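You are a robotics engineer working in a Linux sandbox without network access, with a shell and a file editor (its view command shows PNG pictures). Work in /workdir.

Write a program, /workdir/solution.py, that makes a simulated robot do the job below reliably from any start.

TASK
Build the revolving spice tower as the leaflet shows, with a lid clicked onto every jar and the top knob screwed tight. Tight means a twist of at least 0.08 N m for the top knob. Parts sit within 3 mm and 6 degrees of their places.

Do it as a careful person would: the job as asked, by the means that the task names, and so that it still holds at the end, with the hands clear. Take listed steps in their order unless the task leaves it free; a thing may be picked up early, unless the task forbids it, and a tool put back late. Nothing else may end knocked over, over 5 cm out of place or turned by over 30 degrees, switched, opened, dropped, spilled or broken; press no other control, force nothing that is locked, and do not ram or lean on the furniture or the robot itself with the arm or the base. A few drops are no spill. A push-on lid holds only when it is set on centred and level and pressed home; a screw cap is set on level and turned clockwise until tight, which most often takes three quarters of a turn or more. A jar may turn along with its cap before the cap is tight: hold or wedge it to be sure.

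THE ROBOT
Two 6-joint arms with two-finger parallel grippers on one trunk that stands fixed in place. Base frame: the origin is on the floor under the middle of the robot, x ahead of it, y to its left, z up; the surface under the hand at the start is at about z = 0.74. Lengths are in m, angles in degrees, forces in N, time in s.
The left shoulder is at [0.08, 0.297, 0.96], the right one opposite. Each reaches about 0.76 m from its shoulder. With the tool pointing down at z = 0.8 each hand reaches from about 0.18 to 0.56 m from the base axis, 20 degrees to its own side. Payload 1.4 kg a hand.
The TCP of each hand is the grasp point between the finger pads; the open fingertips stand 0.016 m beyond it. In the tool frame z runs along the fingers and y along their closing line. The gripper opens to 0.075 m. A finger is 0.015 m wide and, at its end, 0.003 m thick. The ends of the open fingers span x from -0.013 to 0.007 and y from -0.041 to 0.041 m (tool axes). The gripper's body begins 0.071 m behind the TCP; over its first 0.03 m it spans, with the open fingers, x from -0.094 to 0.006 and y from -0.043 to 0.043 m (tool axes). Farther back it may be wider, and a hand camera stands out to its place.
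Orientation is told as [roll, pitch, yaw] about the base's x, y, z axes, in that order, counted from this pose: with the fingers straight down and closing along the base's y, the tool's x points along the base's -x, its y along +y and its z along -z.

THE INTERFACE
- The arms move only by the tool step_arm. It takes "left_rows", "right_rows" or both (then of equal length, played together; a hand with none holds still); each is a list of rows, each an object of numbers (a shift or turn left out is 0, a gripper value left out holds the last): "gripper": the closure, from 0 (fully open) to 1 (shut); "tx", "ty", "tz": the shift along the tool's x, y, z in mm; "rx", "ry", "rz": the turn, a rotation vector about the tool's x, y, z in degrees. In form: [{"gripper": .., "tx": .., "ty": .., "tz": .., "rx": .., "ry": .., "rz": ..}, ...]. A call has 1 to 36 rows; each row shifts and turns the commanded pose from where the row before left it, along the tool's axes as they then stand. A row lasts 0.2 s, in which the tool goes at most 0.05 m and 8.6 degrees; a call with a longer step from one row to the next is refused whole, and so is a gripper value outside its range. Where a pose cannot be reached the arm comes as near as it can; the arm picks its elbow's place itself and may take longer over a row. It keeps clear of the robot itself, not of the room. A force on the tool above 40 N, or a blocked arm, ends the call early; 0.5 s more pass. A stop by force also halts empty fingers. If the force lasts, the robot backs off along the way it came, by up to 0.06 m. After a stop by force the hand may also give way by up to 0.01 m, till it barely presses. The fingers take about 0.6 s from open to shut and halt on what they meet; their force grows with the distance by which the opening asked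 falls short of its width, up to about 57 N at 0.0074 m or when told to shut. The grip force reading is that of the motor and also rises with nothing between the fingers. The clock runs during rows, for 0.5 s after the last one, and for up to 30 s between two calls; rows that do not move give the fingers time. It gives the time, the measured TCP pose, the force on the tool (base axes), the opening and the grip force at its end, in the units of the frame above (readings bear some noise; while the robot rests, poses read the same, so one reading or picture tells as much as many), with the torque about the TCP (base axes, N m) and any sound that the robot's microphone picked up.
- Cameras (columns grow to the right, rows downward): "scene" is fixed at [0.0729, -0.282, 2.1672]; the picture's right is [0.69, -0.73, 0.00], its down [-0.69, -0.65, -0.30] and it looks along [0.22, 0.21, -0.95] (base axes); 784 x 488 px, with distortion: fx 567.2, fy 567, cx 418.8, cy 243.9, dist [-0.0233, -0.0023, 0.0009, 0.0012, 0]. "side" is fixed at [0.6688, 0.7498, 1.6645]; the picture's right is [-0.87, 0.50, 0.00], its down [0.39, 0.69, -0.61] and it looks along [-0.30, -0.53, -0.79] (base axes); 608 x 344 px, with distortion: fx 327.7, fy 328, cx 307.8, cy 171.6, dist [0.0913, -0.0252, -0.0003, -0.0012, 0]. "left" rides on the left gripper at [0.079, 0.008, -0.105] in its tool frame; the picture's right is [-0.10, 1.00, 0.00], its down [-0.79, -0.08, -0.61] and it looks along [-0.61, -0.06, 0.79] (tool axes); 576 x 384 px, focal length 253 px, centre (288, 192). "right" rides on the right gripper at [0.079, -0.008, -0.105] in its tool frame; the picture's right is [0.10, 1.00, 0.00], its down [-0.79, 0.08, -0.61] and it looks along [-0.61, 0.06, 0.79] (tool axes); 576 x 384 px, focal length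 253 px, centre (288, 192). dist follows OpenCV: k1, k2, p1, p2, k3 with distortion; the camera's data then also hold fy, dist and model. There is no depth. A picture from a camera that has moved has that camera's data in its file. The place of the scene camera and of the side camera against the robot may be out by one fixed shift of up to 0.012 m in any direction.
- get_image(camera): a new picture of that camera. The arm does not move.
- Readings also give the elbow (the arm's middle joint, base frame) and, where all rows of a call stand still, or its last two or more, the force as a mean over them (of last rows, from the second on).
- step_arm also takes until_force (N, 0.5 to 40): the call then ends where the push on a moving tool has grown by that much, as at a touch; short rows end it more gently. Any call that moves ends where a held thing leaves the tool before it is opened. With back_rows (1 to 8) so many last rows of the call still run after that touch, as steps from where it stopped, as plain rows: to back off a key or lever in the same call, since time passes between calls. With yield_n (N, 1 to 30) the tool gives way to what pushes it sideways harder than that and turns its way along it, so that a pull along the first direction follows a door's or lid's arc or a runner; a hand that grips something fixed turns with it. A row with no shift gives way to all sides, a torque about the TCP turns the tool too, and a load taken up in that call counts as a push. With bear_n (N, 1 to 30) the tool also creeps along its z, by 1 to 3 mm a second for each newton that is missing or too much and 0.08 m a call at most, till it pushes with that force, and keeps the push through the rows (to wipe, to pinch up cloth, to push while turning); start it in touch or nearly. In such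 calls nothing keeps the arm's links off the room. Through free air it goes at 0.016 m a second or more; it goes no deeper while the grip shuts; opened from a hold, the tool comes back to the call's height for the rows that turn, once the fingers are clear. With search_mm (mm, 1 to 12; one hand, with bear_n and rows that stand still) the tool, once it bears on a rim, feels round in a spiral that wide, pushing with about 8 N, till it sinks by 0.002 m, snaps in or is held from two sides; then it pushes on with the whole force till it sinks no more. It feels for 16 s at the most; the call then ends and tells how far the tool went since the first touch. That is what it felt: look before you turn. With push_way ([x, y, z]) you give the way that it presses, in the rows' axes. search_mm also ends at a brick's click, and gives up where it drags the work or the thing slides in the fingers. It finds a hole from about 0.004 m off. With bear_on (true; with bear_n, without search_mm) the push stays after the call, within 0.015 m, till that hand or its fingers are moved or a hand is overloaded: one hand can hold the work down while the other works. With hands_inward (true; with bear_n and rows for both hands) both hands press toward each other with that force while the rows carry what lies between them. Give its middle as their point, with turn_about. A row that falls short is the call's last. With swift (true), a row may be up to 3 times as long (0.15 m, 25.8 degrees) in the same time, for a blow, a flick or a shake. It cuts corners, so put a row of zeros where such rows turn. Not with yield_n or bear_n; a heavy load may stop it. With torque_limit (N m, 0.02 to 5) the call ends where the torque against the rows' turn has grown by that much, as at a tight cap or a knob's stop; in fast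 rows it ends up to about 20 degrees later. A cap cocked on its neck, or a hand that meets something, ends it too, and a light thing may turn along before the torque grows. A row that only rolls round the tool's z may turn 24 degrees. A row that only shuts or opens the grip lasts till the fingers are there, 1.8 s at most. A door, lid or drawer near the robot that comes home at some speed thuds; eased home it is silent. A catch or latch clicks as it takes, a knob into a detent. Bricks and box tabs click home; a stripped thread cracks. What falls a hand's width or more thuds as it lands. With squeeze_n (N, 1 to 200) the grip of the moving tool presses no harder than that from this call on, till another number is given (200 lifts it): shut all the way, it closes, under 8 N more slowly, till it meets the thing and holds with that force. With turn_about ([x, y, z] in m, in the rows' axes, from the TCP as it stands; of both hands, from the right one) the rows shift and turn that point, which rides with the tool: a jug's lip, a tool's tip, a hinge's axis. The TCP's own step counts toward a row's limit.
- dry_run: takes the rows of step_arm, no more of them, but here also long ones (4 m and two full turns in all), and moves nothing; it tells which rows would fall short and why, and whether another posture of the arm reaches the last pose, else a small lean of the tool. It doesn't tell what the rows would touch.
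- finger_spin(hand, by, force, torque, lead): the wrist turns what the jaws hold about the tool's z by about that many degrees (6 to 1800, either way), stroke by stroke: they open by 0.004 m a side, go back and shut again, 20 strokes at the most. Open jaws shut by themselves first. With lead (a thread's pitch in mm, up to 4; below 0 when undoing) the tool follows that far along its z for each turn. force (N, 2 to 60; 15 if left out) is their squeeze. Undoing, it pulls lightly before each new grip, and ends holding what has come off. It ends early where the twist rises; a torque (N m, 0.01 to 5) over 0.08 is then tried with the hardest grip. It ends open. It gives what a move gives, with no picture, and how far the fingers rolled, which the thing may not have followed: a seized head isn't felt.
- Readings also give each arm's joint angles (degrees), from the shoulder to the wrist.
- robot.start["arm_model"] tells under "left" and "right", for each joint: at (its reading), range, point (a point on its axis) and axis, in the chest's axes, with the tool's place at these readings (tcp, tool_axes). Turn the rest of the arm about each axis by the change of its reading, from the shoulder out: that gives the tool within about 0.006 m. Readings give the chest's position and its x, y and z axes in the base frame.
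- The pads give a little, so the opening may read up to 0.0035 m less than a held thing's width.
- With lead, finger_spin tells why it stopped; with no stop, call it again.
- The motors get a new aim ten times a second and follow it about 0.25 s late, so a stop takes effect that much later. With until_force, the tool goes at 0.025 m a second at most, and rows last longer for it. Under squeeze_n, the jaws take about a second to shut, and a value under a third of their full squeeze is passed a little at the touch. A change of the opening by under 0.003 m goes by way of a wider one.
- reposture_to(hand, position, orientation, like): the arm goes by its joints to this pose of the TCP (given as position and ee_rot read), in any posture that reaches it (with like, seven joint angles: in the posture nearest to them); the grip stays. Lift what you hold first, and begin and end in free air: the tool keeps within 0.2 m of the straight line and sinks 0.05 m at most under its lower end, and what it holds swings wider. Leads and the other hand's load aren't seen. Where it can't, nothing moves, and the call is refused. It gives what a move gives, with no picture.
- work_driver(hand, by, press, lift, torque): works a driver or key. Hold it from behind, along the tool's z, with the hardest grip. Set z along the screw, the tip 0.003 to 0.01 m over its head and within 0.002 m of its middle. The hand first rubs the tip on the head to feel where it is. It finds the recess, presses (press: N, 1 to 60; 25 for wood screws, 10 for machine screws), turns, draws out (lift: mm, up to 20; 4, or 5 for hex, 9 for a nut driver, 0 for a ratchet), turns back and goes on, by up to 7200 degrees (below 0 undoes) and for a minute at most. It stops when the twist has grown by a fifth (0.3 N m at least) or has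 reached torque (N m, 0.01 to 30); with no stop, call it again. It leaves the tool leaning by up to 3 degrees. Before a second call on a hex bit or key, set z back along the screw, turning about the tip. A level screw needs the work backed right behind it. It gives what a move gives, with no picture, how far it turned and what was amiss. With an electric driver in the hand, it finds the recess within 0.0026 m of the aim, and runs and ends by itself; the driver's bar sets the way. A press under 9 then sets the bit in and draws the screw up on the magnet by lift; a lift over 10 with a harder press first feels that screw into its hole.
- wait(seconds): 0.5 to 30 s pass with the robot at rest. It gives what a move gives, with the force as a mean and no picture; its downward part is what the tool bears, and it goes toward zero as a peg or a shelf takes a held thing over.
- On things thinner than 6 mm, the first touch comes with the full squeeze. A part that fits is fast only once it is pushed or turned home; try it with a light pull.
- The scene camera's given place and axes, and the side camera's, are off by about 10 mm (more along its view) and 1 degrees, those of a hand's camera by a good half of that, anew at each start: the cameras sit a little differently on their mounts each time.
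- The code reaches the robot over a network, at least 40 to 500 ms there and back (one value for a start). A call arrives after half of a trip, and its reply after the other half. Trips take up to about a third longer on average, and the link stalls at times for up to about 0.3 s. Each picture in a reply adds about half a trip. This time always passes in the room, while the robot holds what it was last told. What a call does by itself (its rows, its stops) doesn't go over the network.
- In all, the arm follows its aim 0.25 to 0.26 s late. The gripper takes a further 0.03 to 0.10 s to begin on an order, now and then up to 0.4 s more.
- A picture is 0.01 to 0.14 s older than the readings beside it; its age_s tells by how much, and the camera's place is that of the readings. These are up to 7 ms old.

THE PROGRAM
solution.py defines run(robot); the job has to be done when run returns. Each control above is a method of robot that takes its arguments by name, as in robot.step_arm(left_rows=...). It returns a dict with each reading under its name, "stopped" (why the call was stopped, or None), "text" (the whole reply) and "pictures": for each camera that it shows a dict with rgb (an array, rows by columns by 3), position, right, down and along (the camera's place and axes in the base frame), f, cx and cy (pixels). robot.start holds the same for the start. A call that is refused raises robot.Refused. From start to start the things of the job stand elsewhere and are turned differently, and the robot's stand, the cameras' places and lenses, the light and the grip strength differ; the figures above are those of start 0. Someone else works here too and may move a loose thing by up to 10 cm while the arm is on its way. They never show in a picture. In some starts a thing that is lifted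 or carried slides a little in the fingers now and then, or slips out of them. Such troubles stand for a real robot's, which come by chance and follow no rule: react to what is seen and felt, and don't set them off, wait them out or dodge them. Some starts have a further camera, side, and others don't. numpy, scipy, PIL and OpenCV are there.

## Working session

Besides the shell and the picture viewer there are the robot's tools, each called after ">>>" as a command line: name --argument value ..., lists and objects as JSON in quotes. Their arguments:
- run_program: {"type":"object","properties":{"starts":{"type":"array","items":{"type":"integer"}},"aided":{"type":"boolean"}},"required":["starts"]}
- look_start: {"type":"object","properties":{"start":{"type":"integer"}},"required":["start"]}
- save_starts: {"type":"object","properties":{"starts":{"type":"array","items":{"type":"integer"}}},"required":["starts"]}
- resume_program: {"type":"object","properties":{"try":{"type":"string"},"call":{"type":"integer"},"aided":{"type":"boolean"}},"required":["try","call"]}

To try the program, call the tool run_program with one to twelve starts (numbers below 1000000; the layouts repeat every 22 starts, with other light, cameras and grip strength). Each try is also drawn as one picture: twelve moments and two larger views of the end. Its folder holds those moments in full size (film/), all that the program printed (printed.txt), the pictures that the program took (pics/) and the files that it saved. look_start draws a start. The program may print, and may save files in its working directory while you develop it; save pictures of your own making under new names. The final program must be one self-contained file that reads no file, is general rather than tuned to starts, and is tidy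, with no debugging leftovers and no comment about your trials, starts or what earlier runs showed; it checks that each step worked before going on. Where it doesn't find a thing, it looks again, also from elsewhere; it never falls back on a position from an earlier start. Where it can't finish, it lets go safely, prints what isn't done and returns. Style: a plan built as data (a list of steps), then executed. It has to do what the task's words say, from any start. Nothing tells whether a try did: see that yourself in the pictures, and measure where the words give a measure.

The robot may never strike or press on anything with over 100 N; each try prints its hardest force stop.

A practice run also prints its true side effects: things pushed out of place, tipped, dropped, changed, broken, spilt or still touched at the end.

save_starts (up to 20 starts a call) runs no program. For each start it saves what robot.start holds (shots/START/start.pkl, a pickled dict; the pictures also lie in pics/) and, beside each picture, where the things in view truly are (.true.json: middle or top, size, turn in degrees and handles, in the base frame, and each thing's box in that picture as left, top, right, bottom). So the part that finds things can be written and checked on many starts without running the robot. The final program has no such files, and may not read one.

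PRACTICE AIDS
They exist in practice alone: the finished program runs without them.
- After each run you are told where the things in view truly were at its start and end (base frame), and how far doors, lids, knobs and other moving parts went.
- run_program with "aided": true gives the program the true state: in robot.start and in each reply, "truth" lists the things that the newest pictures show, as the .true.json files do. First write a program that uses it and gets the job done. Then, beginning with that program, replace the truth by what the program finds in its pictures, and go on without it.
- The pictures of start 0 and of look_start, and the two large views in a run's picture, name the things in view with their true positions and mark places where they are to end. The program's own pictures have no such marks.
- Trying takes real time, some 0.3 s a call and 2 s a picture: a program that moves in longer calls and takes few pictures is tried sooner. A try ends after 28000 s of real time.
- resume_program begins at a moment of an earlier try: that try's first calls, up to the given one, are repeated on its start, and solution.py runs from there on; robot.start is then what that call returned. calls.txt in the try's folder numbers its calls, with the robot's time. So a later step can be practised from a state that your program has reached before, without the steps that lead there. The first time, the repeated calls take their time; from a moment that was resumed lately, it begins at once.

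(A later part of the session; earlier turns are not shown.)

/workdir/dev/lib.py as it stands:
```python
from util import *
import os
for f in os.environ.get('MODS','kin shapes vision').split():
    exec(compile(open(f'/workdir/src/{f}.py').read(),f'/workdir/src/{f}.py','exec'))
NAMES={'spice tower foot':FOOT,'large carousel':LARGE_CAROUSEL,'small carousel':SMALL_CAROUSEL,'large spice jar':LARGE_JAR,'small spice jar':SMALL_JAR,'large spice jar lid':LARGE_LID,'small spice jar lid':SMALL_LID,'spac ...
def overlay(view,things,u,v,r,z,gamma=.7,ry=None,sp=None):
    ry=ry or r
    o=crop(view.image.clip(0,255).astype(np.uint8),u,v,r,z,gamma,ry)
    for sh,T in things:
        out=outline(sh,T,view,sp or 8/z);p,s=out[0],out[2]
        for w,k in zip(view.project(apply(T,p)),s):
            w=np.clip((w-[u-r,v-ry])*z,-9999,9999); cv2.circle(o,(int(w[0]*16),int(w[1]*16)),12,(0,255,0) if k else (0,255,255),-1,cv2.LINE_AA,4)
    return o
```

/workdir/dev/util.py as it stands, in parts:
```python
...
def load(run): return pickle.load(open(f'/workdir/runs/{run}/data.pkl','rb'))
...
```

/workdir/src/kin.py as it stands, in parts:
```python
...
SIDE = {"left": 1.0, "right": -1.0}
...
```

View /workdir/dev/v.png

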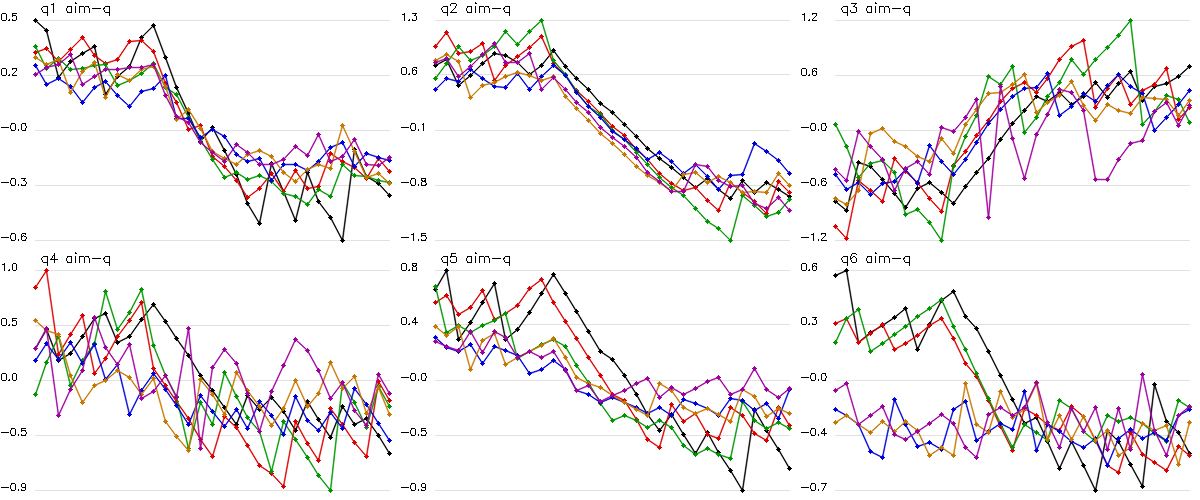

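```bash
cd /workdir/dev; cat > f8.py <<'E'
from f4 import fk,np,load,SIDE
L=load('011_start23');N=len(L)//3
Q=np.array([[L[k*N+i]['q']['left'] for k in range(3)] for i in range(N)]);A=np.array([[L[k*N+i]['path'][-1] for k in range(3)] for i in range(N)])
for k in (0,1):
  d=np.degrees(np.diff(Q[1:32,k],axis=0))
  for j in range(6): print(' '.join('%4.0f'%(x*100) for x in d[:,j]))
  print()
E
python3 f8.py
```

```text
  20   38    7   11   11   39    6   10    1    9    1   -0   -2   -1  -22   -3   -3   -1   -5  -45   -1   -1  -39   -1   -7   -4  -60   -2  -11   -9
   7   49    1    0    2   17   25   30    4   -4    5    0   -1    3   -3   -0    0    1   -2   -4   -2   -2  -26   -1   -3  -39   -0  -28   -5   -6
  -5  -68  -10   -1    1    0  -37  -22   -4   -3   -3   -1   -1   -5   -3   -0   -0   21    6   28    6    0   32   -0    1   48   -0   12    7    3
  -1   42    9   -1   -1   11   41    9    1    2    0   -1   -0    2   -1   -0   -1  -40   -3  -25   -3    2  -41    1    1  -42    0  -20    0    1
  -0   69    2   -0   -0   59    7    2   -0    1   -0   -1    1    0   -9   -2    0    0   -2  -27    0    0  -32    1   -1    0  -79    2   -0   -0
  12   59    9   10   10   10   40   -0    0   10    0   -8   -1   -0   -1    0  -19   -0    2  -31   -0   -0  -51   -8   -1   -1  -78    8   -8   -2

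  13   21    9    9   24   19   13    6   14   21    1   -6   -2  -17   -0  -10   -8   -7  -20  -22   -6  -25   -6  -16  -31  -11  -12  -10  -25   -9
  -3   43   12    5   62   -4    3    4    1   49    0    5   -2    1    1   -2    3   -2    3   -3   -6  -18    1   -2  -51   -1   -4    1  -57   -0
  -2  -79   -3   -3  -63   -1   -3    3   -0  -67   -0   -3   -2   -6    0    9   25   -0   -5    0    8   89   -6   -0   48   -1    8   -3   71    2
  -1   89   -3   -2   66    2   -4    1   -1   73   -0   -1   -0    4   -0  -50   -6    1    3   -9   -3  -72    4    1  -61   -1    1   -2  -81    1
   9   30    9    1   38   10    9    2    8   33   -0   -1    0   -1   -0  -10   -1    1   -8  -49   -2  -22    2  -12  -40   -9   -1   -9  -41   -1
  12   30    9    9   30   11   10    9   11   27    0   -7   -0    1    0  -41  -11  -10  -11  -30   -9   -1    0  -10  -39   -2  -10  -10  -30   -9
```

```bash
cd /workdir; ls; ls src dev runs; wc -l src/*; cat dev/mk.sh
```

```text
dev
pics
runs
shots
solution.py
src
start0
dev:
ba0.py
ba1.py
ba_1.pkl
ba_3.pkl
ba_6.pkl
ba_9.pkl
col1.py
dbg.py
exp1.py
exp2.py
exp3.py
exp4.py
exp5.py
exp6.py
f1.py
f2.py
f3.py
f4.py
f5.py
f6.py
f7.py
f8.py
fake.py
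gripfit.py
id1.py
km.py
km2.py
leaf.png
lib.py
m0.png
m1.png
mk.sh
mounts.pkl
poses.pkl
s1.py
s2.py
s3.py
s3.sh
sn.py
summ.py
summ2.py
t1.py
t2.py
t3.py
t4.py
t5.py
tk.py
util.py
v.png
v2.png

runs:
003_start0
004_start1
004_start3
004_start6
004_start9
005_start22
005_start23
005_start24
005_start26
005_start27
005_start28
005_start29
005_start30
005_start32
005_start33
005_start34
005_start35
006_start22
006_start23
007_start22
007_start23
007_start24
007_start26
007_start31
007_start32
008_start22
008_start23
008_start24
008_start26
008_start31
008_start32
009_start23
009_start24
009_start26
010_start23
011_start23

src:
arm.py
bench.py
calibration.py
finder.py
grasps.py
kin.py
shapes.py
space.py
survey.py
vision.py
  185 src/arm.py
   82 src/bench.py
  101 src/calibration.py
  251 src/finder.py
   95 src/grasps.py
  154 src/kin.py
   75 src/shapes.py
  123 src/space.py
  250 src/survey.py
  192 src/vision.py
 1508 total
cd /workdir; cat src/{kin,shapes,vision,calibration,survey,finder,arm,space,grasps,bench}.py $(ls src/{handling,job}.py 2>/dev/null) dev/dbg.py "$@" > solution.py
```

```bash
cd /workdir; cat src/kin.py src/shapes.py
```

```text
import copy
import math

import cv2
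import numpy as np
from scipy.sparse.csgraph import dijkstra
from scipy.spatial.transform import Rotation

# ---------------------------------------------------------------- geometry

UP = np.array([0.0, 0.0, 1.0])
SIDE = {"left": 1.0, "right": -1.0}
UPPER_ARM, FOREARM, FOREARM_KINK = 0.264, math.hypot(0.245, 0.06), math.atan2(0.06, 0.245)
SHOULDER_OUT, WRIST_LINK, HAND_LENGTH, HAND_OFFSET = 0.02, 0.0741, 0.1662, 0.044
JOINT_LOW = np.radians([-148, -88, 16, -88, 2, -118])
JOINT_HIGH = np.radians([173, 118, 175, 88, 178, 118])


def unit(v):
    v = np.asarray(v, float)
    return v / (np.sqrt((v * v).sum(-1, keepdims=True)) + 1e-12)


def grid(*axes):
    """All combinations of the values on the axes, one to a row."""
    return np.stack(np.meshgrid(*axes, indexing="ij"), -1).reshape(-1, len(axes))


def rot(vector):
    return cv2.Rodrigues(np.asarray(vector, float))[0]


def rotvec(matrix):
    return Rotation.from_matrix(matrix).as_rotvec()


def rot_x(a):
    c, s = math.cos(a), math.sin(a)
    return np.array([[1, 0, 0], [0, c, -s], [0, s, c]])


def rot_y(a):
    c, s = math.cos(a), math.sin(a)
    return np.array([[c, 0, s], [0, 1, 0], [-s, 0, c]])


def rot_z(a):
    c, s = math.cos(a), math.sin(a)
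    return np.array([[c, -s, 0], [s, c, 0], [0, 0, 1]])


def pose(rotation=None, position=(0, 0, 0)):
    out = np.eye(4)
    if rotation is not None:
        out[:3, :3] = rotation
    out[:3, 3] = position
    return out


def inverse(T):
    return pose(T[:3, :3].T, -T[:3, :3].T @ T[:3, 3])


def apply(T, points):
    return np.asarray(points) @ T[:3, :3].T + T[:3, 3]


def shifted(T, shift):
    return pose(T[:3, :3], T[:3, 3] + shift)


def nudged(T, twist):
    """T shifted, and turned about its own origin, along the base axes."""
    return pose(rot(twist[3:]) @ T[:3, :3], T[:3, 3] + twist[:3])


def difference(A, B):
    """The twist that nudges B onto A."""
    return np.r_[A[:3, 3] - B[:3, 3], rotvec(A[:3, :3] @ B[:3, :3].T)]


def tool_pose(position, heading, lean):
    """Fingers closing on a level line, leaning forward from straight down."""
    return pose(rot_z(heading) @ rot_y(math.pi - lean), position)


def shoulder(hand):
    return np.array([0.06, 0.3 * SIDE[hand], 0.96])


def bearing(hand, position):
    d = np.asarray(position)[:2] - shoulder(hand)[:2]
    return math.atan2(d[1], d[0])


def chain(hand, q):
    """The tool pose, and a point and the axis of every joint."""
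    s = SIDE[hand]
    R1 = rot_z(-s * q[0])
    p1 = shoulder(hand)
    p2 = p1 + SHOULDER_OUT * R1[:, 0]
    a = q[1] + q[2] - FOREARM_KINK
    p3 = p2 + UPPER_ARM * (math.sin(q[1]) * R1[:, 0] + math.cos(q[1]) * UP)
    p4 = p3 + FOREARM * (math.sin(a) * R1[:, 0] + math.cos(a) * UP)
    R4 = R1 @ rot_y(q[1] + q[2] + q[3])
    p5 = p4 + WRIST_LINK * R4[:, 2]
    R5 = R4 @ rot_x(-s * (q[4] - math.pi / 2))
    R6 = R5 @ rot_z(-s * q[5])
    tool = pose(R6, p5 + HAND_LENGTH * R6[:, 2] + HAND_OFFSET * R6[:, 0])
    axes = [-s * UP, R1[:, 1], R1[:, 1], R1[:, 1], -s * R4[:, 0], -s * R5[:, 2]]
    return tool, np.array([p1, p2, p3, p4, p5, p5]), np.array(axes)


def jacobian(hand, q):
    tool, points, axes = chain(hand, q)
    return np.vstack([np.cross(axes, tool[:3, 3] - points).T, axes.T])


def solve_joints(hand, T, margin=0.0):
    """Joint angles for a tool pose, or None where it is out of reach."""
    s = SIDE[hand]
    wrist = T[:3, 3] - HAND_LENGTH * T[:3, 2] - HAND_OFFSET * T[:3, 0] - shoulder(hand)
    azimuth = math.atan2(wrist[1], wrist[0])
    R = rot_z(-azimuth) @ T[:3, :3]
    pitch = math.atan2(R[0, 2], R[2, 2]) % (2 * math.pi)
    swing = -math.asin(max(-1.0, min(1.0, R[1, 2])))
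    rest = rot_x(-swing) @ rot_y(-pitch) @ R
    roll = math.atan2(rest[1, 0], rest[0, 0])
    out = math.hypot(wrist[0], wrist[1]) - SHOULDER_OUT - WRIST_LINK * math.sin(pitch)
    up = wrist[2] - WRIST_LINK * math.cos(pitch)
    cos_elbow = (out * out + up * up - UPPER_ARM ** 2 - FOREARM ** 2) / (2 * UPPER_ARM * FOREARM)
    if abs(cos_elbow) > 1:
        return None
    elbow = math.acos(cos_elbow)
    lift = math.atan2(out, up) - math.atan2(FOREARM * math.sin(elbow), UPPER_ARM + FOREARM * cos_elbow)
    elbow += FOREARM_KINK
    q = np.array([-s * azimuth, lift, elbow, pitch - lift - elbow, math.pi / 2 - s * swing, -s * roll])
    if (q < JOINT_LOW + margin).any() or (q > JOINT_HIGH - margin).any():
        return None
    return q


def read_pose(reply, hand):
    turn = Rotation.from_euler("xyz", reply[hand + "_ee_rot"], degrees=True).as_matrix()
    return pose(turn @ rot_y(math.pi), reply[hand + "_position"])


def read_joints(reply, hand):
    """The motors' angles, made finer than their rounding by the tool reading."""
    q = np.radians(np.delete(reply[hand + "_joint angles"], 2))
    weight = np.array([1 / 0.00015] * 3 + [1 / 0.0015] * 3)
    J = jacobian(hand, q) * weight[:, None]
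    miss = difference(read_pose(reply, hand), chain(hand, q)[0]) * weight
    return q + np.linalg.solve(J.T @ J + np.eye(6) / 0.0007 ** 2, J.T @ miss)

# ---------------------------------------------------------------- the parts

TABLE_Z, MAT_Z = 0.74, 0.749
MM = 0.001
GREY = np.array([1, 1, 1], np.float32) / 3
TINTS = {"brown": (0.5, -0.8, -0.2), "cream": (0.3, 0.4, 0.3), "glass": (0.2, 0.3, 0.5),
         "red": (0.7, -0.7, 0), "yellow": (0.2, 0.6, -0.7), "mat": (-0.7, 0, 0.7)}


class Shape:
    """A kind of part as upright tubes (x, y, outer radius, inner radius, bottom, top), given in mm.

    tint is the mix of red, green and blue in which it stands out; it has its colour up to the height
    painted. glints are the rings (radius, height) that shine on a clear part.
    """

    def __init__(self, name, colour, count, tubes, glints=(), painted=1000):
        self.name, self.colour, self.count = name, colour, count
        self.tint = np.array(TINTS[colour], np.float32)
        self.tubes, self.glints, self.painted = np.array(tubes) * MM, np.array(glints) * MM, painted * MM
        self.radius = self.tubes[:, 2].max()
        self.height = self.tubes[:, 5].max()
        self.base, self.crown = self.tubes[0, 2], self.tubes[self.tubes[:, 5].argmax(), 2]
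        self.pockets = self.tubes[np.abs(self.tubes[:, :2]).sum(1) > 0]


def pockets(at, outer, inner, bottom, top):
    return [(at * x, at * y, outer, inner, bottom, top) for x, y in ((1, 0), (0, 1), (-1, 0), (0, -1))]


FOOT = Shape("foot", "brown", 1, [(0, 0, 70, 0, 4.3, 8), (0, 0, 5.5, 0, 18, 168), (0, 0, 3, 0, 168, 178)], painted=9)
LARGE_CAROUSEL = Shape("large carousel", "brown", 1,
                       [(0, 0, 73, 0, 0.6, 3.7), (0, 0, 12, 5.8, 3.7, 30)] + pockets(46, 25.7, 22.7, 3.8, 15))
SMALL_CAROUSEL = Shape("small carousel", "cream", 1,
                       [(0, 0, 65, 0, 2, 3.7), (0, 0, 12, 5.9, 3.7, 62)] + pockets(42, 21.7, 18.7, 3.7, 15), painted=0)
LARGE_JAR = Shape("large jar", "glass", 4, [(0, 0, 22, 0, 1.3, 46.5), (0, 0, 20, 18.2, 46.5, 55)],
                  glints=[(19.1, 55), (20.8, 46.6)], painted=0)
SMALL_JAR = Shape("small jar", "glass", 4, [(0, 0, 18, 0, 1.3, 37.5), (0, 0, 16, 14.2, 37.5, 46)],
                  glints=[(15.1, 46), (16.8, 37.6)], painted=0)
LARGE_LID = Shape("red lid", "red", 4, [(0, 0, 23, 0, 1.1, 12.5)])
SMALL_LID = Shape("yellow lid", "yellow", 4, [(0, 0, 19, 0, 1.1, 12.5)])
SPACER = Shape("spacer tube", "cream", 1, [(0, 0, 11, 6.2, 1.3, 55)], painted=0)
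KNOB = Shape("top knob", "brown", 1, [(0, 0, 10, 0, 0, 14), (0, 0, 16, 0, 14, 25.6)], painted=0)
SHAPES = [FOOT, LARGE_CAROUSEL, SMALL_CAROUSEL, LARGE_LID, SMALL_LID, KNOB, SPACER, LARGE_JAR, SMALL_JAR]


class Part:
    """A part and its best known pose; the origin is the middle of its underside.

    Once it is built in, base is the part that bears it and seat its pose on that part.
    """

    def __init__(self, shape, T):
        self.shape, self.T = shape, T
        self.base = self.seat = None

    @property
    def place(self):
        return self.T[:3, 3]

    @property
    def axis(self):
        return self.T[:3, 2]

    @property
    def middle(self):
        return self.place + self.axis * self.shape.height / 2

    def edges(self, view):
        return outline(self.shape, self.T, view) + (self.shape.tint,)

    def in_sight(self, view):
        ring = self.middle + self.shape.radius * np.array([(1, 0, 0), (-1, 0, 0), (0, 1, 0), (0, -1, 0)])
        return view.shows(view.project(np.vstack([ring, self.place, self.middle]))).any()
```

```bash
cd /workdir; cat src/arm.py src/space.py
```

```text
# ---------------------------------------------------------------- moving an arm

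FRICTION = np.radians([0.29, 0.4, 0.4, 0.4, 0.38, 0.33])
FRICTION_BY_LOAD = np.radians([0, 0.06, 0.05, 0.05, 0.05, 0])


class Trouble(Exception):
    """A step did not go as it should."""


class Link:
    """The robot and its latest readings."""

    def __init__(self, robot):
        self.robot, self.reply = robot, robot.start

    def call(self, control, **arguments):
        try:
            self.reply = getattr(self.robot, control)(**arguments)
        except self.robot.Refused as refusal:
            raise Trouble(f"the robot refused a move: {refusal}") from None
        return self.reply

    def picture(self, camera):
        return self.robot.get_image(camera=camera)["pictures"][camera]


class Arm:
    """An arm, steered by the angles that its motors aim at.

    A joint rests short of its aim by its friction, so the aim is led by that much in the way it last moved.
    """

    def __init__(self, link, hand):
        self.link, self.hand, self.gains = link, hand, 1
        first = View(hand, link.reply["pictures"][hand])
        self.calibration = Calibration(hand, inverse(read_pose(link.reply, hand)) @ first.T)
        self.aim, self.way, self.bias = self.q, np.zeros(6), np.zeros(6)
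        self.held = self.hold = None

    @property
    def q(self):
        return read_joints(self.link.reply, self.hand)

    @property
    def gap(self):
        return self.link.reply[self.hand + "_finger_gap"]

    @property
    def T(self):
        q = self.q
        return self.calibration.tool(q, STIFFNESS * (self.aim - q))

    def joints(self, T):
        q = self.calibration.joints(T, -0.02)
        if q is None:
            raise Trouble("a pose is out of reach")
        return q

    def synchronise(self, lift=0.0):
        """Makes the robot's aim a known one, at the start and after a stopped move."""
        T = shifted(chain(self.hand, self.q)[0], UP * lift)
        aim = solve_joints(self.hand, T, -0.1)
        self.aim = self.q if aim is None else aim
        T = chain(self.hand, self.aim)[0]
        turn = Rotation.from_matrix(T[:3, :3] @ rot_y(math.pi)).as_euler("xyz", degrees=True)
        try:
            self.link.call("reposture_to", hand=self.hand, position=T[:3, 3].tolist(), orientation=turn.tolist(),
                           like=np.insert(np.degrees(self.aim), 2, 0).tolist())
        except Trouble:
            self.aim = self.q
        self.way, self.bias = np.zeros(6), np.zeros(6)

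    def play(self, aims):
        """Runs through these aims, a row to each, or more where the step is too long for one."""
        rows, before = [], chain(self.hand, self.aim)[0]
        for aim in aims:
            for part in np.linspace(self.aim, aim, 2 + int(row_share(self.hand, self.aim, aim) / 0.9))[1:]:
                after = chain(self.hand, part)[0]
                step = inverse(before) @ after
                values = np.r_[step[:3, 3] / MM, np.degrees(rotvec(step[:3, :3]))]
                rows.append(dict(zip(("tx", "ty", "tz", "rx", "ry", "rz"), values.tolist())))
                before = after
            self.aim = aim
        for first in range(0, len(rows), 36):
            if stopped := self.link.call("step_arm", **{self.hand + "_rows": rows[first:first + 36]})["stopped"]:
                self.synchronise(0.01)
                raise Trouble(f"the {self.hand} arm was stopped: {stopped}")

    def fingers(self, gap, squeeze=200):
        rows = [{"gripper": float(np.clip(1 - gap / FULL_GAP, 0, 1))}]
        self.link.call("step_arm", squeeze_n=squeeze, **{self.hand + "_rows": rows})

    def friction(self, q):
        return FRICTION + FRICTION_BY_LOAD * np.abs(gravity(self.hand, q))

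    def led(self, path, start):
        """The aims that make the joints follow a path."""
        aims, turned = [], start.copy()
        for q in path:
            moving = np.abs(q - turned) > 0.0006
            self.way = np.where(moving, np.sign(q - turned), self.way)
            turned = np.where(moving, q, turned)
            aims.append(q + self.bias + 0.8 * self.way * self.friction(q))
        return aims

    def learn(self, before):
        """After a move through free air: takes what the joints still lack into their lead."""
        q = self.q
        friction = self.friction(q)
        self.bias = np.clip(self.aim - q - 0.8 * self.way * friction, -2 * friction, 2 * friction)

    def travel(self, corners, pace=0.8):
        """Goes through these joint angles, easing in and out of each leg."""
        path, start = [], self.q
        for a, b in zip([start, *corners], corners):
            count = math.ceil(1.25 * row_share(self.hand, a, b, 6) / pace) + 1
            time = np.linspace(0, 1, count + 1)[1:]
            path += list(a + np.outer(0.55 * time + 0.45 * (1 - np.cos(np.pi * time)) / 2, b - a))
        self.bias = np.zeros(6)
        self.play(self.led(path + path[-1:], start))
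        self.learn(start)

    def line(self, start, end, step):
        """Joint angles along the straight way between two tool poses."""
        twist = difference(end, start)
        count = math.ceil(max(np.linalg.norm(twist[:3]) / step, np.linalg.norm(twist[3:]) / 0.1, 1e-6))
        return [self.joints(nudged(start, twist * k / count)) for k in range(1, count + 1)]

    def glide(self, T, step=0.008):
        before = self.q
        path = self.line(self.T, T, step)
        self.play(self.led(path + path[-1:], before))
        self.learn(before)

    def feel(self, start, end, step, sway=0.0):
        """Goes from start to end in touch with something, circling by sway so that nothing sticks."""
        twist = difference(end, start)
        count = math.ceil(np.linalg.norm(twist[:3]) / step + 1e-6)
        poses = [shifted(nudged(start, twist * k / count), sway * (k < count) * rot_z(k * math.pi / 3)[0])
                 for k in range(1, count + 1)]
        self.play(self.led([self.joints(T) for T in poses + poses[-1:]], self.q))

    def relax(self):
        """Takes the strain out of the arm, so that it does not spring when it lets go."""
        self.way = np.zeros(6)
        self.play(np.linspace(self.aim, self.q + self.bias, 3)[1:])

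    def settle(self, T, tolerance, point=(0, 0, 0), tries=6):
        """Creeps up to T till this point of the tool lies within tolerance of its place."""
        log = []
        for _ in range(tries):
            miss = apply(T, point) - apply(self.T, point)
            log.append((miss * 1e3).round(1).tolist())
            if np.linalg.norm(miss * (1, 1, 0.6)) < tolerance:
                break
            before = self.q
            wanted = before + self.joints(T) - self.joints(self.T)
            aim = self.led([wanted], before)[0]
            self.play([aim - 0.7 * self.way * self.friction(before), aim, aim])
            self.learn(before)
            stuck = (np.abs(wanted - before) > 0.001) & (np.abs(self.q - before) < 0.3 * np.abs(wanted - before))
            self.bias += 0.15 * stuck * self.way * self.friction(before)
        DEBUG("settle", log)

    def pushing(self, q, point, force, torque=(0, 0, 0)):
        """How far the aim must lie beyond q for the hand to press at a point with this force and torque."""
        lever = point - self.calibration.tool(q)[:3, 3]
        return jacobian(self.hand, q + self.calibration.values[:6]).T @ np.r_[force, np.cross(lever, force) + torque] / STIFFNESS

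    def look(self):
        view = View(self.hand, self.link.picture(self.hand), self.gains)
        view.q = self.q
        view.drive = STIFFNESS * (self.aim - view.q)
        view.T = self.T @ self.calibration.mount
        return view


def row_share(hand, a, b, pieces=1):
    """How many of the longest rows the way between two sets of joint angles takes."""
    poses = [chain(hand, q)[0] for q in np.linspace(a, b, pieces + 1)]
    twists = np.array([difference(after, before) for before, after in zip(poses, poses[1:])])
    return pieces * max(np.linalg.norm(twists[:, :3], axis=1).max() / 0.05,
                        np.linalg.norm(twists[:, 3:], axis=1).max() / math.radians(8.6))

# ---------------------------------------------------------------- keeping clear

JOINT_MARGIN = math.radians(3)
CHEST = np.array([(-0.3, -0.39, 0.85), (0.155, 0.39, 0.905)]), np.array([(-0.2, -0.09, 0.0), (0.12, 0.09, 0.9)])


def finger_balls():
    """Balls (x, y, z, radius) that fill a finger whose inner face is at y = 0."""
    balls = []
    for z in (14.5, 11, 7, 3, -2, -7, -13, -20, -28, -37, -47, -58):
        radius = np.interp(z, (-52, -16, -8, 14), (25, 10, 7, 3)) / 2
        back = np.interp(z, (-70, 12, 16), (-88, -9, -5))
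        xs = np.linspace(back + radius, 6 - radius, int((6 - back) / max(1.3 * radius, 4)) + 1)
        balls += [(x, radius, z, radius) for x in xs]
    return np.array(balls) * MM


FINGER_BALLS = finger_balls()
PALM_BALLS = MM * np.vstack([grid(np.linspace(-87, -1, 10), np.linspace(-36, 36, 9), [-71], [7]),
                             grid([-74, -44, -14], [-25, 0, 25], [-92], [20]), grid([-44], [0], [-125, -166], [42])])


def part_balls(shape):
    """Points on a part's outside, as balls without size."""
    rings = [(x, y, outer, z) for x, y, outer, _, bottom, top in shape.tubes
             for z in np.linspace(bottom, top, 2 + int((top - bottom) / 0.015))]
    return np.array([(x + r * math.cos(a), y + r * math.sin(a), z, 0) for x, y, r, z in rings
                     for a in np.linspace(0, 2 * np.pi, 8 + int(r / 0.003), endpoint=False)])


def moved_balls(T, balls):
    return np.hstack([apply(T, balls[:, :3]), balls[:, 3:]])


def hand_balls(arm, gap):
    finger = FINGER_BALLS + (0, gap / 2, 0, 0)
    camera = np.array([0.079, 0.008 * SIDE[arm.hand], -0.105, 0.02])
    return np.vstack([finger, finger * (1, -1, 1, 1), PALM_BALLS, np.linspace(camera, (0, 0, -0.11, 0.012), 5)])


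def distance_to(part, points):
    local = apply(inverse(part.T), points)[:, None]
    x, y, outer, inner, bottom, top = part.shape.tubes.T
    radial = np.hypot(local[..., 0] - x, local[..., 1] - y)
    aside = np.maximum(radial - outer, np.where(inner > 0, inner, -1) - radial)
    above = np.maximum(local[..., 2] - top, bottom - local[..., 2])
    return (np.hypot(np.maximum(aside, 0), np.maximum(above, 0)) + np.minimum(np.maximum(aside, above), 0)).min(1)


class Space:
    """The room that the table, the leaflet, the robot's chest and these parts leave to an arm."""

    def __init__(self, site, parts):
        self.site, self.parts = site, list(parts)
        self.middles = np.array([part.middle for part in self.parts]).reshape(-1, 3)
        self.sizes = np.array([math.hypot(part.shape.radius, part.shape.height / 2) for part in self.parts])

    def headroom(self, balls):
        """The least distance from the balls to the table and the mat."""
        points = balls[:, :3]
        distances = [np.where(inside > 0, points[:, 2] - level, np.hypot(inside, np.maximum(points[:, 2] - level, 0)))
                     for inside, level in ((self.site.behind_front(points), TABLE_Z), (self.site.mat.depth(points), MAT_Z))]
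        return (np.minimum(*distances) - balls[:, 3]).min()

    def room(self, balls, enough=0.04):
        """The least distance from the balls to anything but the table and the mat."""
        points, radii = balls[:, :3], balls[:, 3]
        x, y, z = apply(inverse(self.site.leaflet), points).T
        back, height = LEAFLET_PROFILE[1]
        distances = [np.max([(z * back - x * height) / math.hypot(back, height), -x, np.abs(y) - LEAFLET_HALF, z - height], 0)]
        distances += [np.linalg.norm(points - points.clip(*box), axis=1) for box in CHEST]
        low, high = (points - radii[:, None]).min(0), (points + radii[:, None]).max(0)
        near = np.linalg.norm(self.middles - self.middles.clip(low, high), axis=1) < self.sizes + enough
        distances += [distance_to(self.parts[k], points) for k in np.nonzero(near)[0]]
        return min(enough, (np.min(distances, 0) - radii).min())

    def body(self, arm, q, balls):
        """The hand's balls and those of the forearm, where they are at these joint angles."""
        values = arm.calibration.values
        joints = apply(arm.calibration.seat(values), chain(arm.hand, q + values[:6])[1])
        forearm = np.hstack([np.linspace(joints[2], joints[3], 6), np.full((6, 1), 0.042)])
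        return np.vstack([moved_balls(arm.calibration.tool(q), balls), forearm])

    def clearance(self, arm, q, balls):
        body = self.body(arm, q, balls)
        return min(self.room(body), self.headroom(body))

    def route(self, arm, goal, balls, margin=0.025):
        """Joint angles through which the arm gets to the goal without touching anything."""
        ends = [arm.q, goal]
        nodes = ends + [q for end in ends for q in retreats(arm.hand, end) if self.clearance(arm, q, balls) > margin]
        room = [min(margin, self.clearance(arm, q, balls) - 0.003) for q in ends] + [margin] * len(nodes)
        lengths = np.array([[np.linalg.norm((a - b) * (5, 4, 4, 2.5, 2, 1)) + 0.5 for a in nodes] for b in nodes])
        clear = set()
        while True:
            previous = dijkstra(lengths, indices=0, return_predecessors=True)[1]
            if previous[1] < 0:
                raise Trouble(f"there is no free way for the {arm.hand} arm")
            way = [1]
            while way[0]:
                way.insert(0, previous[way[0]])
            for i, j in (leg for leg in zip(way, way[1:]) if leg not in clear):
                shares = np.linspace(0, 1, 3 + int(lengths[i, j] / 0.2))[1:-1]
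                needed = np.minimum(margin, np.minimum(room[i] + 0.02 * shares * lengths[i, j],
                                                       room[j] + 0.02 * (1 - shares) * lengths[i, j]))
                if any(self.clearance(arm, nodes[i] + share * (nodes[j] - nodes[i]), balls) < need
                       for share, need in zip(shares, needed)):
                    lengths[i, j] = lengths[j, i] = 0
                    break
                clear.add((i, j))
            else:
                return [nodes[k] for k in way[1:]]


def retreats(hand, q):
    """Joint angles with the tool raised, or drawn toward the shoulder, from where it is at q."""
    T = chain(hand, q)[0]
    inward = unit((shoulder(hand) - T[:3, 3]) * (1, 1, 0))
    poses = (shifted(T, UP * up + inward * back) for up in (0.02, 0.05, 0.1, 0.16, 0.24) for back in (-0.05, 0, 0.06, 0.14))
    raised = [q - np.radians([turn, lift, 0, 0, 0, 0]) for lift, turn in ((12, 0), (25, 0), (25, 20), (25, -20), (45, 0))]
    return ([q for q in (solve_joints(hand, T, JOINT_MARGIN) for T in poses) if q is not None]
            + [q for q in raised if q[1] > JOINT_LOW[1] + JOINT_MARGIN])
```

```bash
cd /workdir; cat src/grasps.py src/bench.py dev/dbg.py
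```

```text
# ---------------------------------------------------------------- choosing a grasp

PAD = np.array([0, 0, 0.009])
FINGER_END = MM * np.array([(6, 0, 16), (-5, 0, 16), (-9, 0, 12)])

# Where the pads go on each part, in mm: (off its axis, height of the fingers' lowest point, width).
GRIPS = {
    LARGE_CAROUSEL: [(46, 6, 51.4)],
    SMALL_CAROUSEL: [(0, 36, 24), (0, 46, 24)],
    LARGE_JAR: [(0, 22, 44), (0, 33, 44)],
    SMALL_JAR: [(0, 18, 36), (0, 26, 36)],
    LARGE_LID: [(0, 2.2, 46)],
    SMALL_LID: [(0, 2.2, 38)],
    SPACER: [(0, 36, 22), (0, 42, 22)],
    KNOB: [(0, 11, 32)],
}


class Grasp:
    """A way to hold a part: T is the tool's pose in the part's frame."""

    def __init__(self, shape, grip, lean, rank):
        off, lowest, self.width = np.array(grip) * MM
        self.shape, self.lean = shape, lean
        R = tool_pose((0, 0, 0), 0, lean)[:3, :3]
        self.T = pose(R, (-off - (R @ PAD)[0], 0, lowest - (FINGER_END @ R[2]).min()))
        self.spins = np.radians(np.arange(0, 360, 90 if off else 7.5))
        self.cost = rank + abs(lean) / 2


def grasps(shape, leans=range(0, 66, 4)):
    return [Grasp(shape, grip, math.radians(lean), rank) for rank, grip in enumerate(GRIPS[shape]) for lean in leans]


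class Reach:
    """How an arm gets to a grasp: the tool's pose T, and the pose above it from which it comes."""

    def __init__(self, arm, grasp, T, above, gap, cost):
        self.arm, self.grasp, self.T, self.above, self.gap, self.cost = arm, grasp, T, above, gap, cost


def strain(q):
    """How awkward a posture is: a swung or rolled wrist, and joints near their ends."""
    spare = np.minimum(q - JOINT_LOW, JOINT_HIGH - q)
    return (q[4] - math.pi / 2) ** 2 + 0.3 * q[5] ** 2 + 2 * (ramp(spare, 0.35, 0) ** 2).sum()


def find_reach(arm, space, part_pose, grasp, lift, plays, spins=None):
    """The easiest way to bring a grasp along lift to a part in this pose, or None.

    plays are the widths by which the fingers may open beyond the part, best first.
    """
    options = []
    for spin in grasp.spins if spins is None else spins:
        T = part_pose @ pose(rot_z(spin)) @ grasp.T
        if solve_joints(arm.hand, T, -0.2) is not None or np.linalg.norm(T[:3, 3] - shoulder(arm.hand)) > 0.4:
            ends = [arm.calibration.joints(T, JOINT_MARGIN)]
            if ends[0] is not None and (top := arm.calibration.joints(shifted(T, lift), JOINT_MARGIN)) is not None:
                options.append((max(strain(ends[0]), strain(top)), T))
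    best = None
    for cost, T in sorted(options, key=lambda option: option[0]):
        if best and cost >= best.cost:
            break
        path = [arm.calibration.joints(shifted(T, share * lift))
                for share in np.linspace(0, 1, 2 + int(np.linalg.norm(lift) / 0.02))]
        if any(q is None for q in path):
            continue
        for rank, play in enumerate(plays):
            balls, room = hand_balls(arm, min(grasp.width + play, FULL_GAP)), 1
            for q in path:
                body = space.body(arm, q, balls)
                room = min(room, space.room(body, 0.015)) if space.headroom(body) > 0.0008 else 0
                if room < 0.0018:
                    break
            else:
                total = cost + 0.4 * rank + 1.5 * ramp(room, 0.012, 0) ** 2
                if not best or total < best.cost:
                    best = Reach(arm, grasp, T, shifted(T, lift), min(grasp.width + play, FULL_GAP), total)
    return best


def viewpoint(arm, space, target, turn=0.0, height=0.23):
    """Joint angles from which the hand's camera looks down at a place as steeply as it can, or None."""
    balls = hand_balls(arm, FULL_GAP)
    for lean in np.radians(np.arange(-5, 61, 5)):
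        for share in (1, 0.5, 0):
            T = tool_pose((0, 0, target[2] + height), bearing(arm.hand, target) + share * turn, lean)
            camera = T @ arm.calibration.mount
            ray = camera[:3, :3] @ (0, -0.4, 1)
            T = shifted(T, target - camera[:3, 3] - ray * (target[2] - camera[2, 3]) / ray[2])
            q = arm.calibration.joints(T, 2 * JOINT_MARGIN)
            if q is not None and space.clearance(arm, q, balls) > 0.025:
                return q
    return None

# ---------------------------------------------------------------- the bench and what lies on it

# Places to look at first: ahead of the mat's middle, to the arm's own side, and the turn of the view in degrees.
SURVEY = ((-0.18, 0.46, 20), (0.02, 0.48, -20), (0.2, 0.38, 10), (0.12, 0.18, -20),
          (-0.02, 0.25, 25), (-0.19, 0.27, -20), (-0.19, 0.06, 15), (0.02, 0.0, 0))
TOWER_ROOM = Shape("room for the tower", "brown", 0, [(0, 0, 130, 0, 0, 180)])


class Bench:
    """The two arms, and what they know of the things before them."""

    def __init__(self, robot):
        self.link = Link(robot)
        self.arms = {hand: Arm(self.link, hand) for hand in SIDE}
        self.parts, self.views = [], []
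        self.site = self.overhead = self.out = None

    def space(self, *without):
        return Space(self.site, [part for part in self.parts if part not in without])

    @staticmethod
    def rest(arm):
        side = SIDE[arm.hand]
        return solve_joints(arm.hand, tool_pose((0.12, 0.56 * side, 1.0), math.radians(75) * side, math.radians(10)))

    def go(self, arm, q, space=None):
        """Takes an arm, with what it holds, to these joint angles; the other one makes way first."""
        if self.out not in (None, arm):
            self.park()
        self.out = arm
        balls = hand_balls(arm, arm.gap)
        if arm.held:
            balls = np.vstack([balls, moved_balls(arm.hold, part_balls(arm.held.shape))])
        arm.travel((space or self.space(arm.held)).route(arm, q, balls))

    def park(self, space=None):
        if self.out:
            self.go(self.out, self.rest(self.out), space)
            self.out = None

    def look(self, arm):
        view = arm.look()
        arm.calibration.cover_hand(view, arm.gap)
        if arm.held:
            arm.held.T = arm.T @ arm.hold
        return view

    def survey(self):
        """Looks the bench over from both hands, calibrates the arms on what they see and finds the parts."""
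        for arm in self.arms.values():
            arm.travel([self.rest(arm)])
            arm.synchronise(0.02)
        picture = self.link.picture("scene")
        overhead = View("scene", picture, wood_gains([np.float32(picture["rgb"])]))
        mat = find_mat(overhead)
        if mat is None:
            raise Trouble("the mat is not to be seen")
        space, views = Space(Site(overhead, mat), [Part(TOWER_ROOM, mat.T)]), [overhead]
        for arm in self.arms.values():
            own, side = [], SIDE[arm.hand]
            for ahead, aside, turn in SURVEY:
                q = viewpoint(arm, space, apply(mat.T, (ahead, aside * side, 0)), math.radians(turn) * side)
                if q is not None:
                    self.go(arm, q, space)
                    own.append(arm.look())
            self.park(space)
            arm.gains = wood_gains([view.image for view in own])
            arm.calibration.fit_mount(own)
            for view in own:
                view.image *= arm.gains
                view.T = arm.calibration.tool(view.q, view.drive) @ arm.calibration.mount
                arm.calibration.cover_hand(view, FULL_GAP)
            views += own
        survey = Survey(views, {hand: arm.calibration for hand, arm in self.arms.items()}, mat)
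        survey.begin(overhead)
        self.site, self.overhead, self.views = Site(overhead, mat), overhead, views
        for view in views:
            self.site.cover_leaflet(view)
        self.parts = find_parts(self.site, views, [shape for shape in SHAPES for _ in range(shape.count)])
        S = survey.polish({part: self.site.slack(part) for part in self.parts}, (4, 3, 2.5))
        DEBUG("survey", len(views), len(self.parts), np.median(np.abs(np.concatenate([s.misses()[0] for s in S]))), min(p.score for p in self.parts))

import pickle, os, time, traceback
from PIL import Image
np.set_printoptions(precision=2, suppress=True, linewidth=200)
_B = []
def DEBUG(*a):
    with open('log.txt', 'a') as f: print('%.0f' % _B[0].link.reply['t'] if _B else '', *[round(float(x),3) if isinstance(x,(float,np.floating)) else x for x in a], file=f)
def SAVE(bench, name, **more):
    st = dict(arms={h: dict(values=a.calibration.values, mount=a.calibration.mount, gains=a.gains, aim=a.aim, way=a.way, bias=a.bias, hold=a.hold, held=bench.parts.index(a.held) if a.held else None) for h, a in bench.arms.items()},
              parts=[(p.shape.name, {k:(('part',bench.parts.index(v)) if isinstance(v,Part) else v) for k,v in p.__dict__.items() if k!='shape'}) for p in bench.parts], mat=bench.site.mat.T, site={k: v for k, v in bench.site.__dict__.items() if k != 'mat'},
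              out=bench.out.hand if bench.out else None, overhead=bench.overhead.T, t=bench.link.reply['t'], **more)
    pickle.dump(st, open(name + '.pkl', 'wb')); DEBUG('saved', name, 'call', bench.link.robot.n)
def LOAD(bench, st):
    bench.site = Site.__new__(Site); bench.site.__dict__.update(st['site']); bench.site.mat = Mat(st['mat'])
    bench.parts = []
    for n, d in st['parts']:
        p = Part([s for s in SHAPES if s.name == n][0], None); p.__dict__.update(d); bench.parts.append(p)
    for p in bench.parts:
        for k,v in list(p.__dict__.items()):
            if isinstance(v,tuple) and v[:1]==('part',): setattr(p,k,bench.parts[v[1]])
    for h, d in st['arms'].items():
        a = bench.arms[h]; a.calibration.values, a.calibration.mount = d['values'], d['mount']
        a.gains, a.aim, a.way, a.bias, a.hold = d['gains'], d['aim'], d['way'], d['bias'], d['hold']; a.held = None if d['held'] is None else bench.parts[d['held']]
    bench.out = bench.arms.get(st['out']); bench.overhead = View.__new__(View); bench.overhead.T = st['overhead']
class Counter:
    def __init__(self, robot): self.r = robot; self.n = 0; self.start = robot.start; self.Refused = robot.Refused; self.truth=None
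    def __getattr__(self, k):
        def f(**kw):
            self.n += 1; r = getattr(self.r, k)(**kw); self.truth = r.get('truth', self.truth)
            extra = {k: v for k, v in r.items() if k not in self.known and not k.startswith(('left', 'right', 'chest'))}
            if extra: DEBUG('EXTRA', extra)
            if k!='get_image' and not r['text'].startswith('t:'): DEBUG('TEXT', r['text'].split('\nt:')[0][:200])
            return r
        return f
    known = {'taken', 'stopped', 'text', 't', 'truth', 'pictures'}
def TRUTH(bench, *names, near=None):
    bench.link.picture('scene')
    for t in bench.link.robot.truth or []:
        if any(n in t['name'] for n in names) and (near is None or np.linalg.norm(np.array(t['centre'][:2]) - near[:2]) < .1): DEBUG('  truth', t['name'], t['centre'], t['yaw'], t['tilt'], t['foot_top_z'])
def SNAP(view, parts, name):
    o = cv2.resize(view.image.clip(0, 255).astype(np.uint8), None, fx=2, fy=2, interpolation=cv2.INTER_CUBIC)
    for p in parts:
        for w in view.project(apply(p.T, outline(p.shape, p.T, view, 4)[0])):
            w = np.clip(w * 2 + .5, -9999, 9999); cv2.circle(o, (int(w[0] * 16), int(w[1] * 16)), 12, (0, 255, 0), -1, cv2.LINE_AA, 4)
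    Image.fromarray(o).save('s%04.0f_%s.jpg' % (_B[0].link.reply['t'], name.replace(' ', '_')), quality=88)
```

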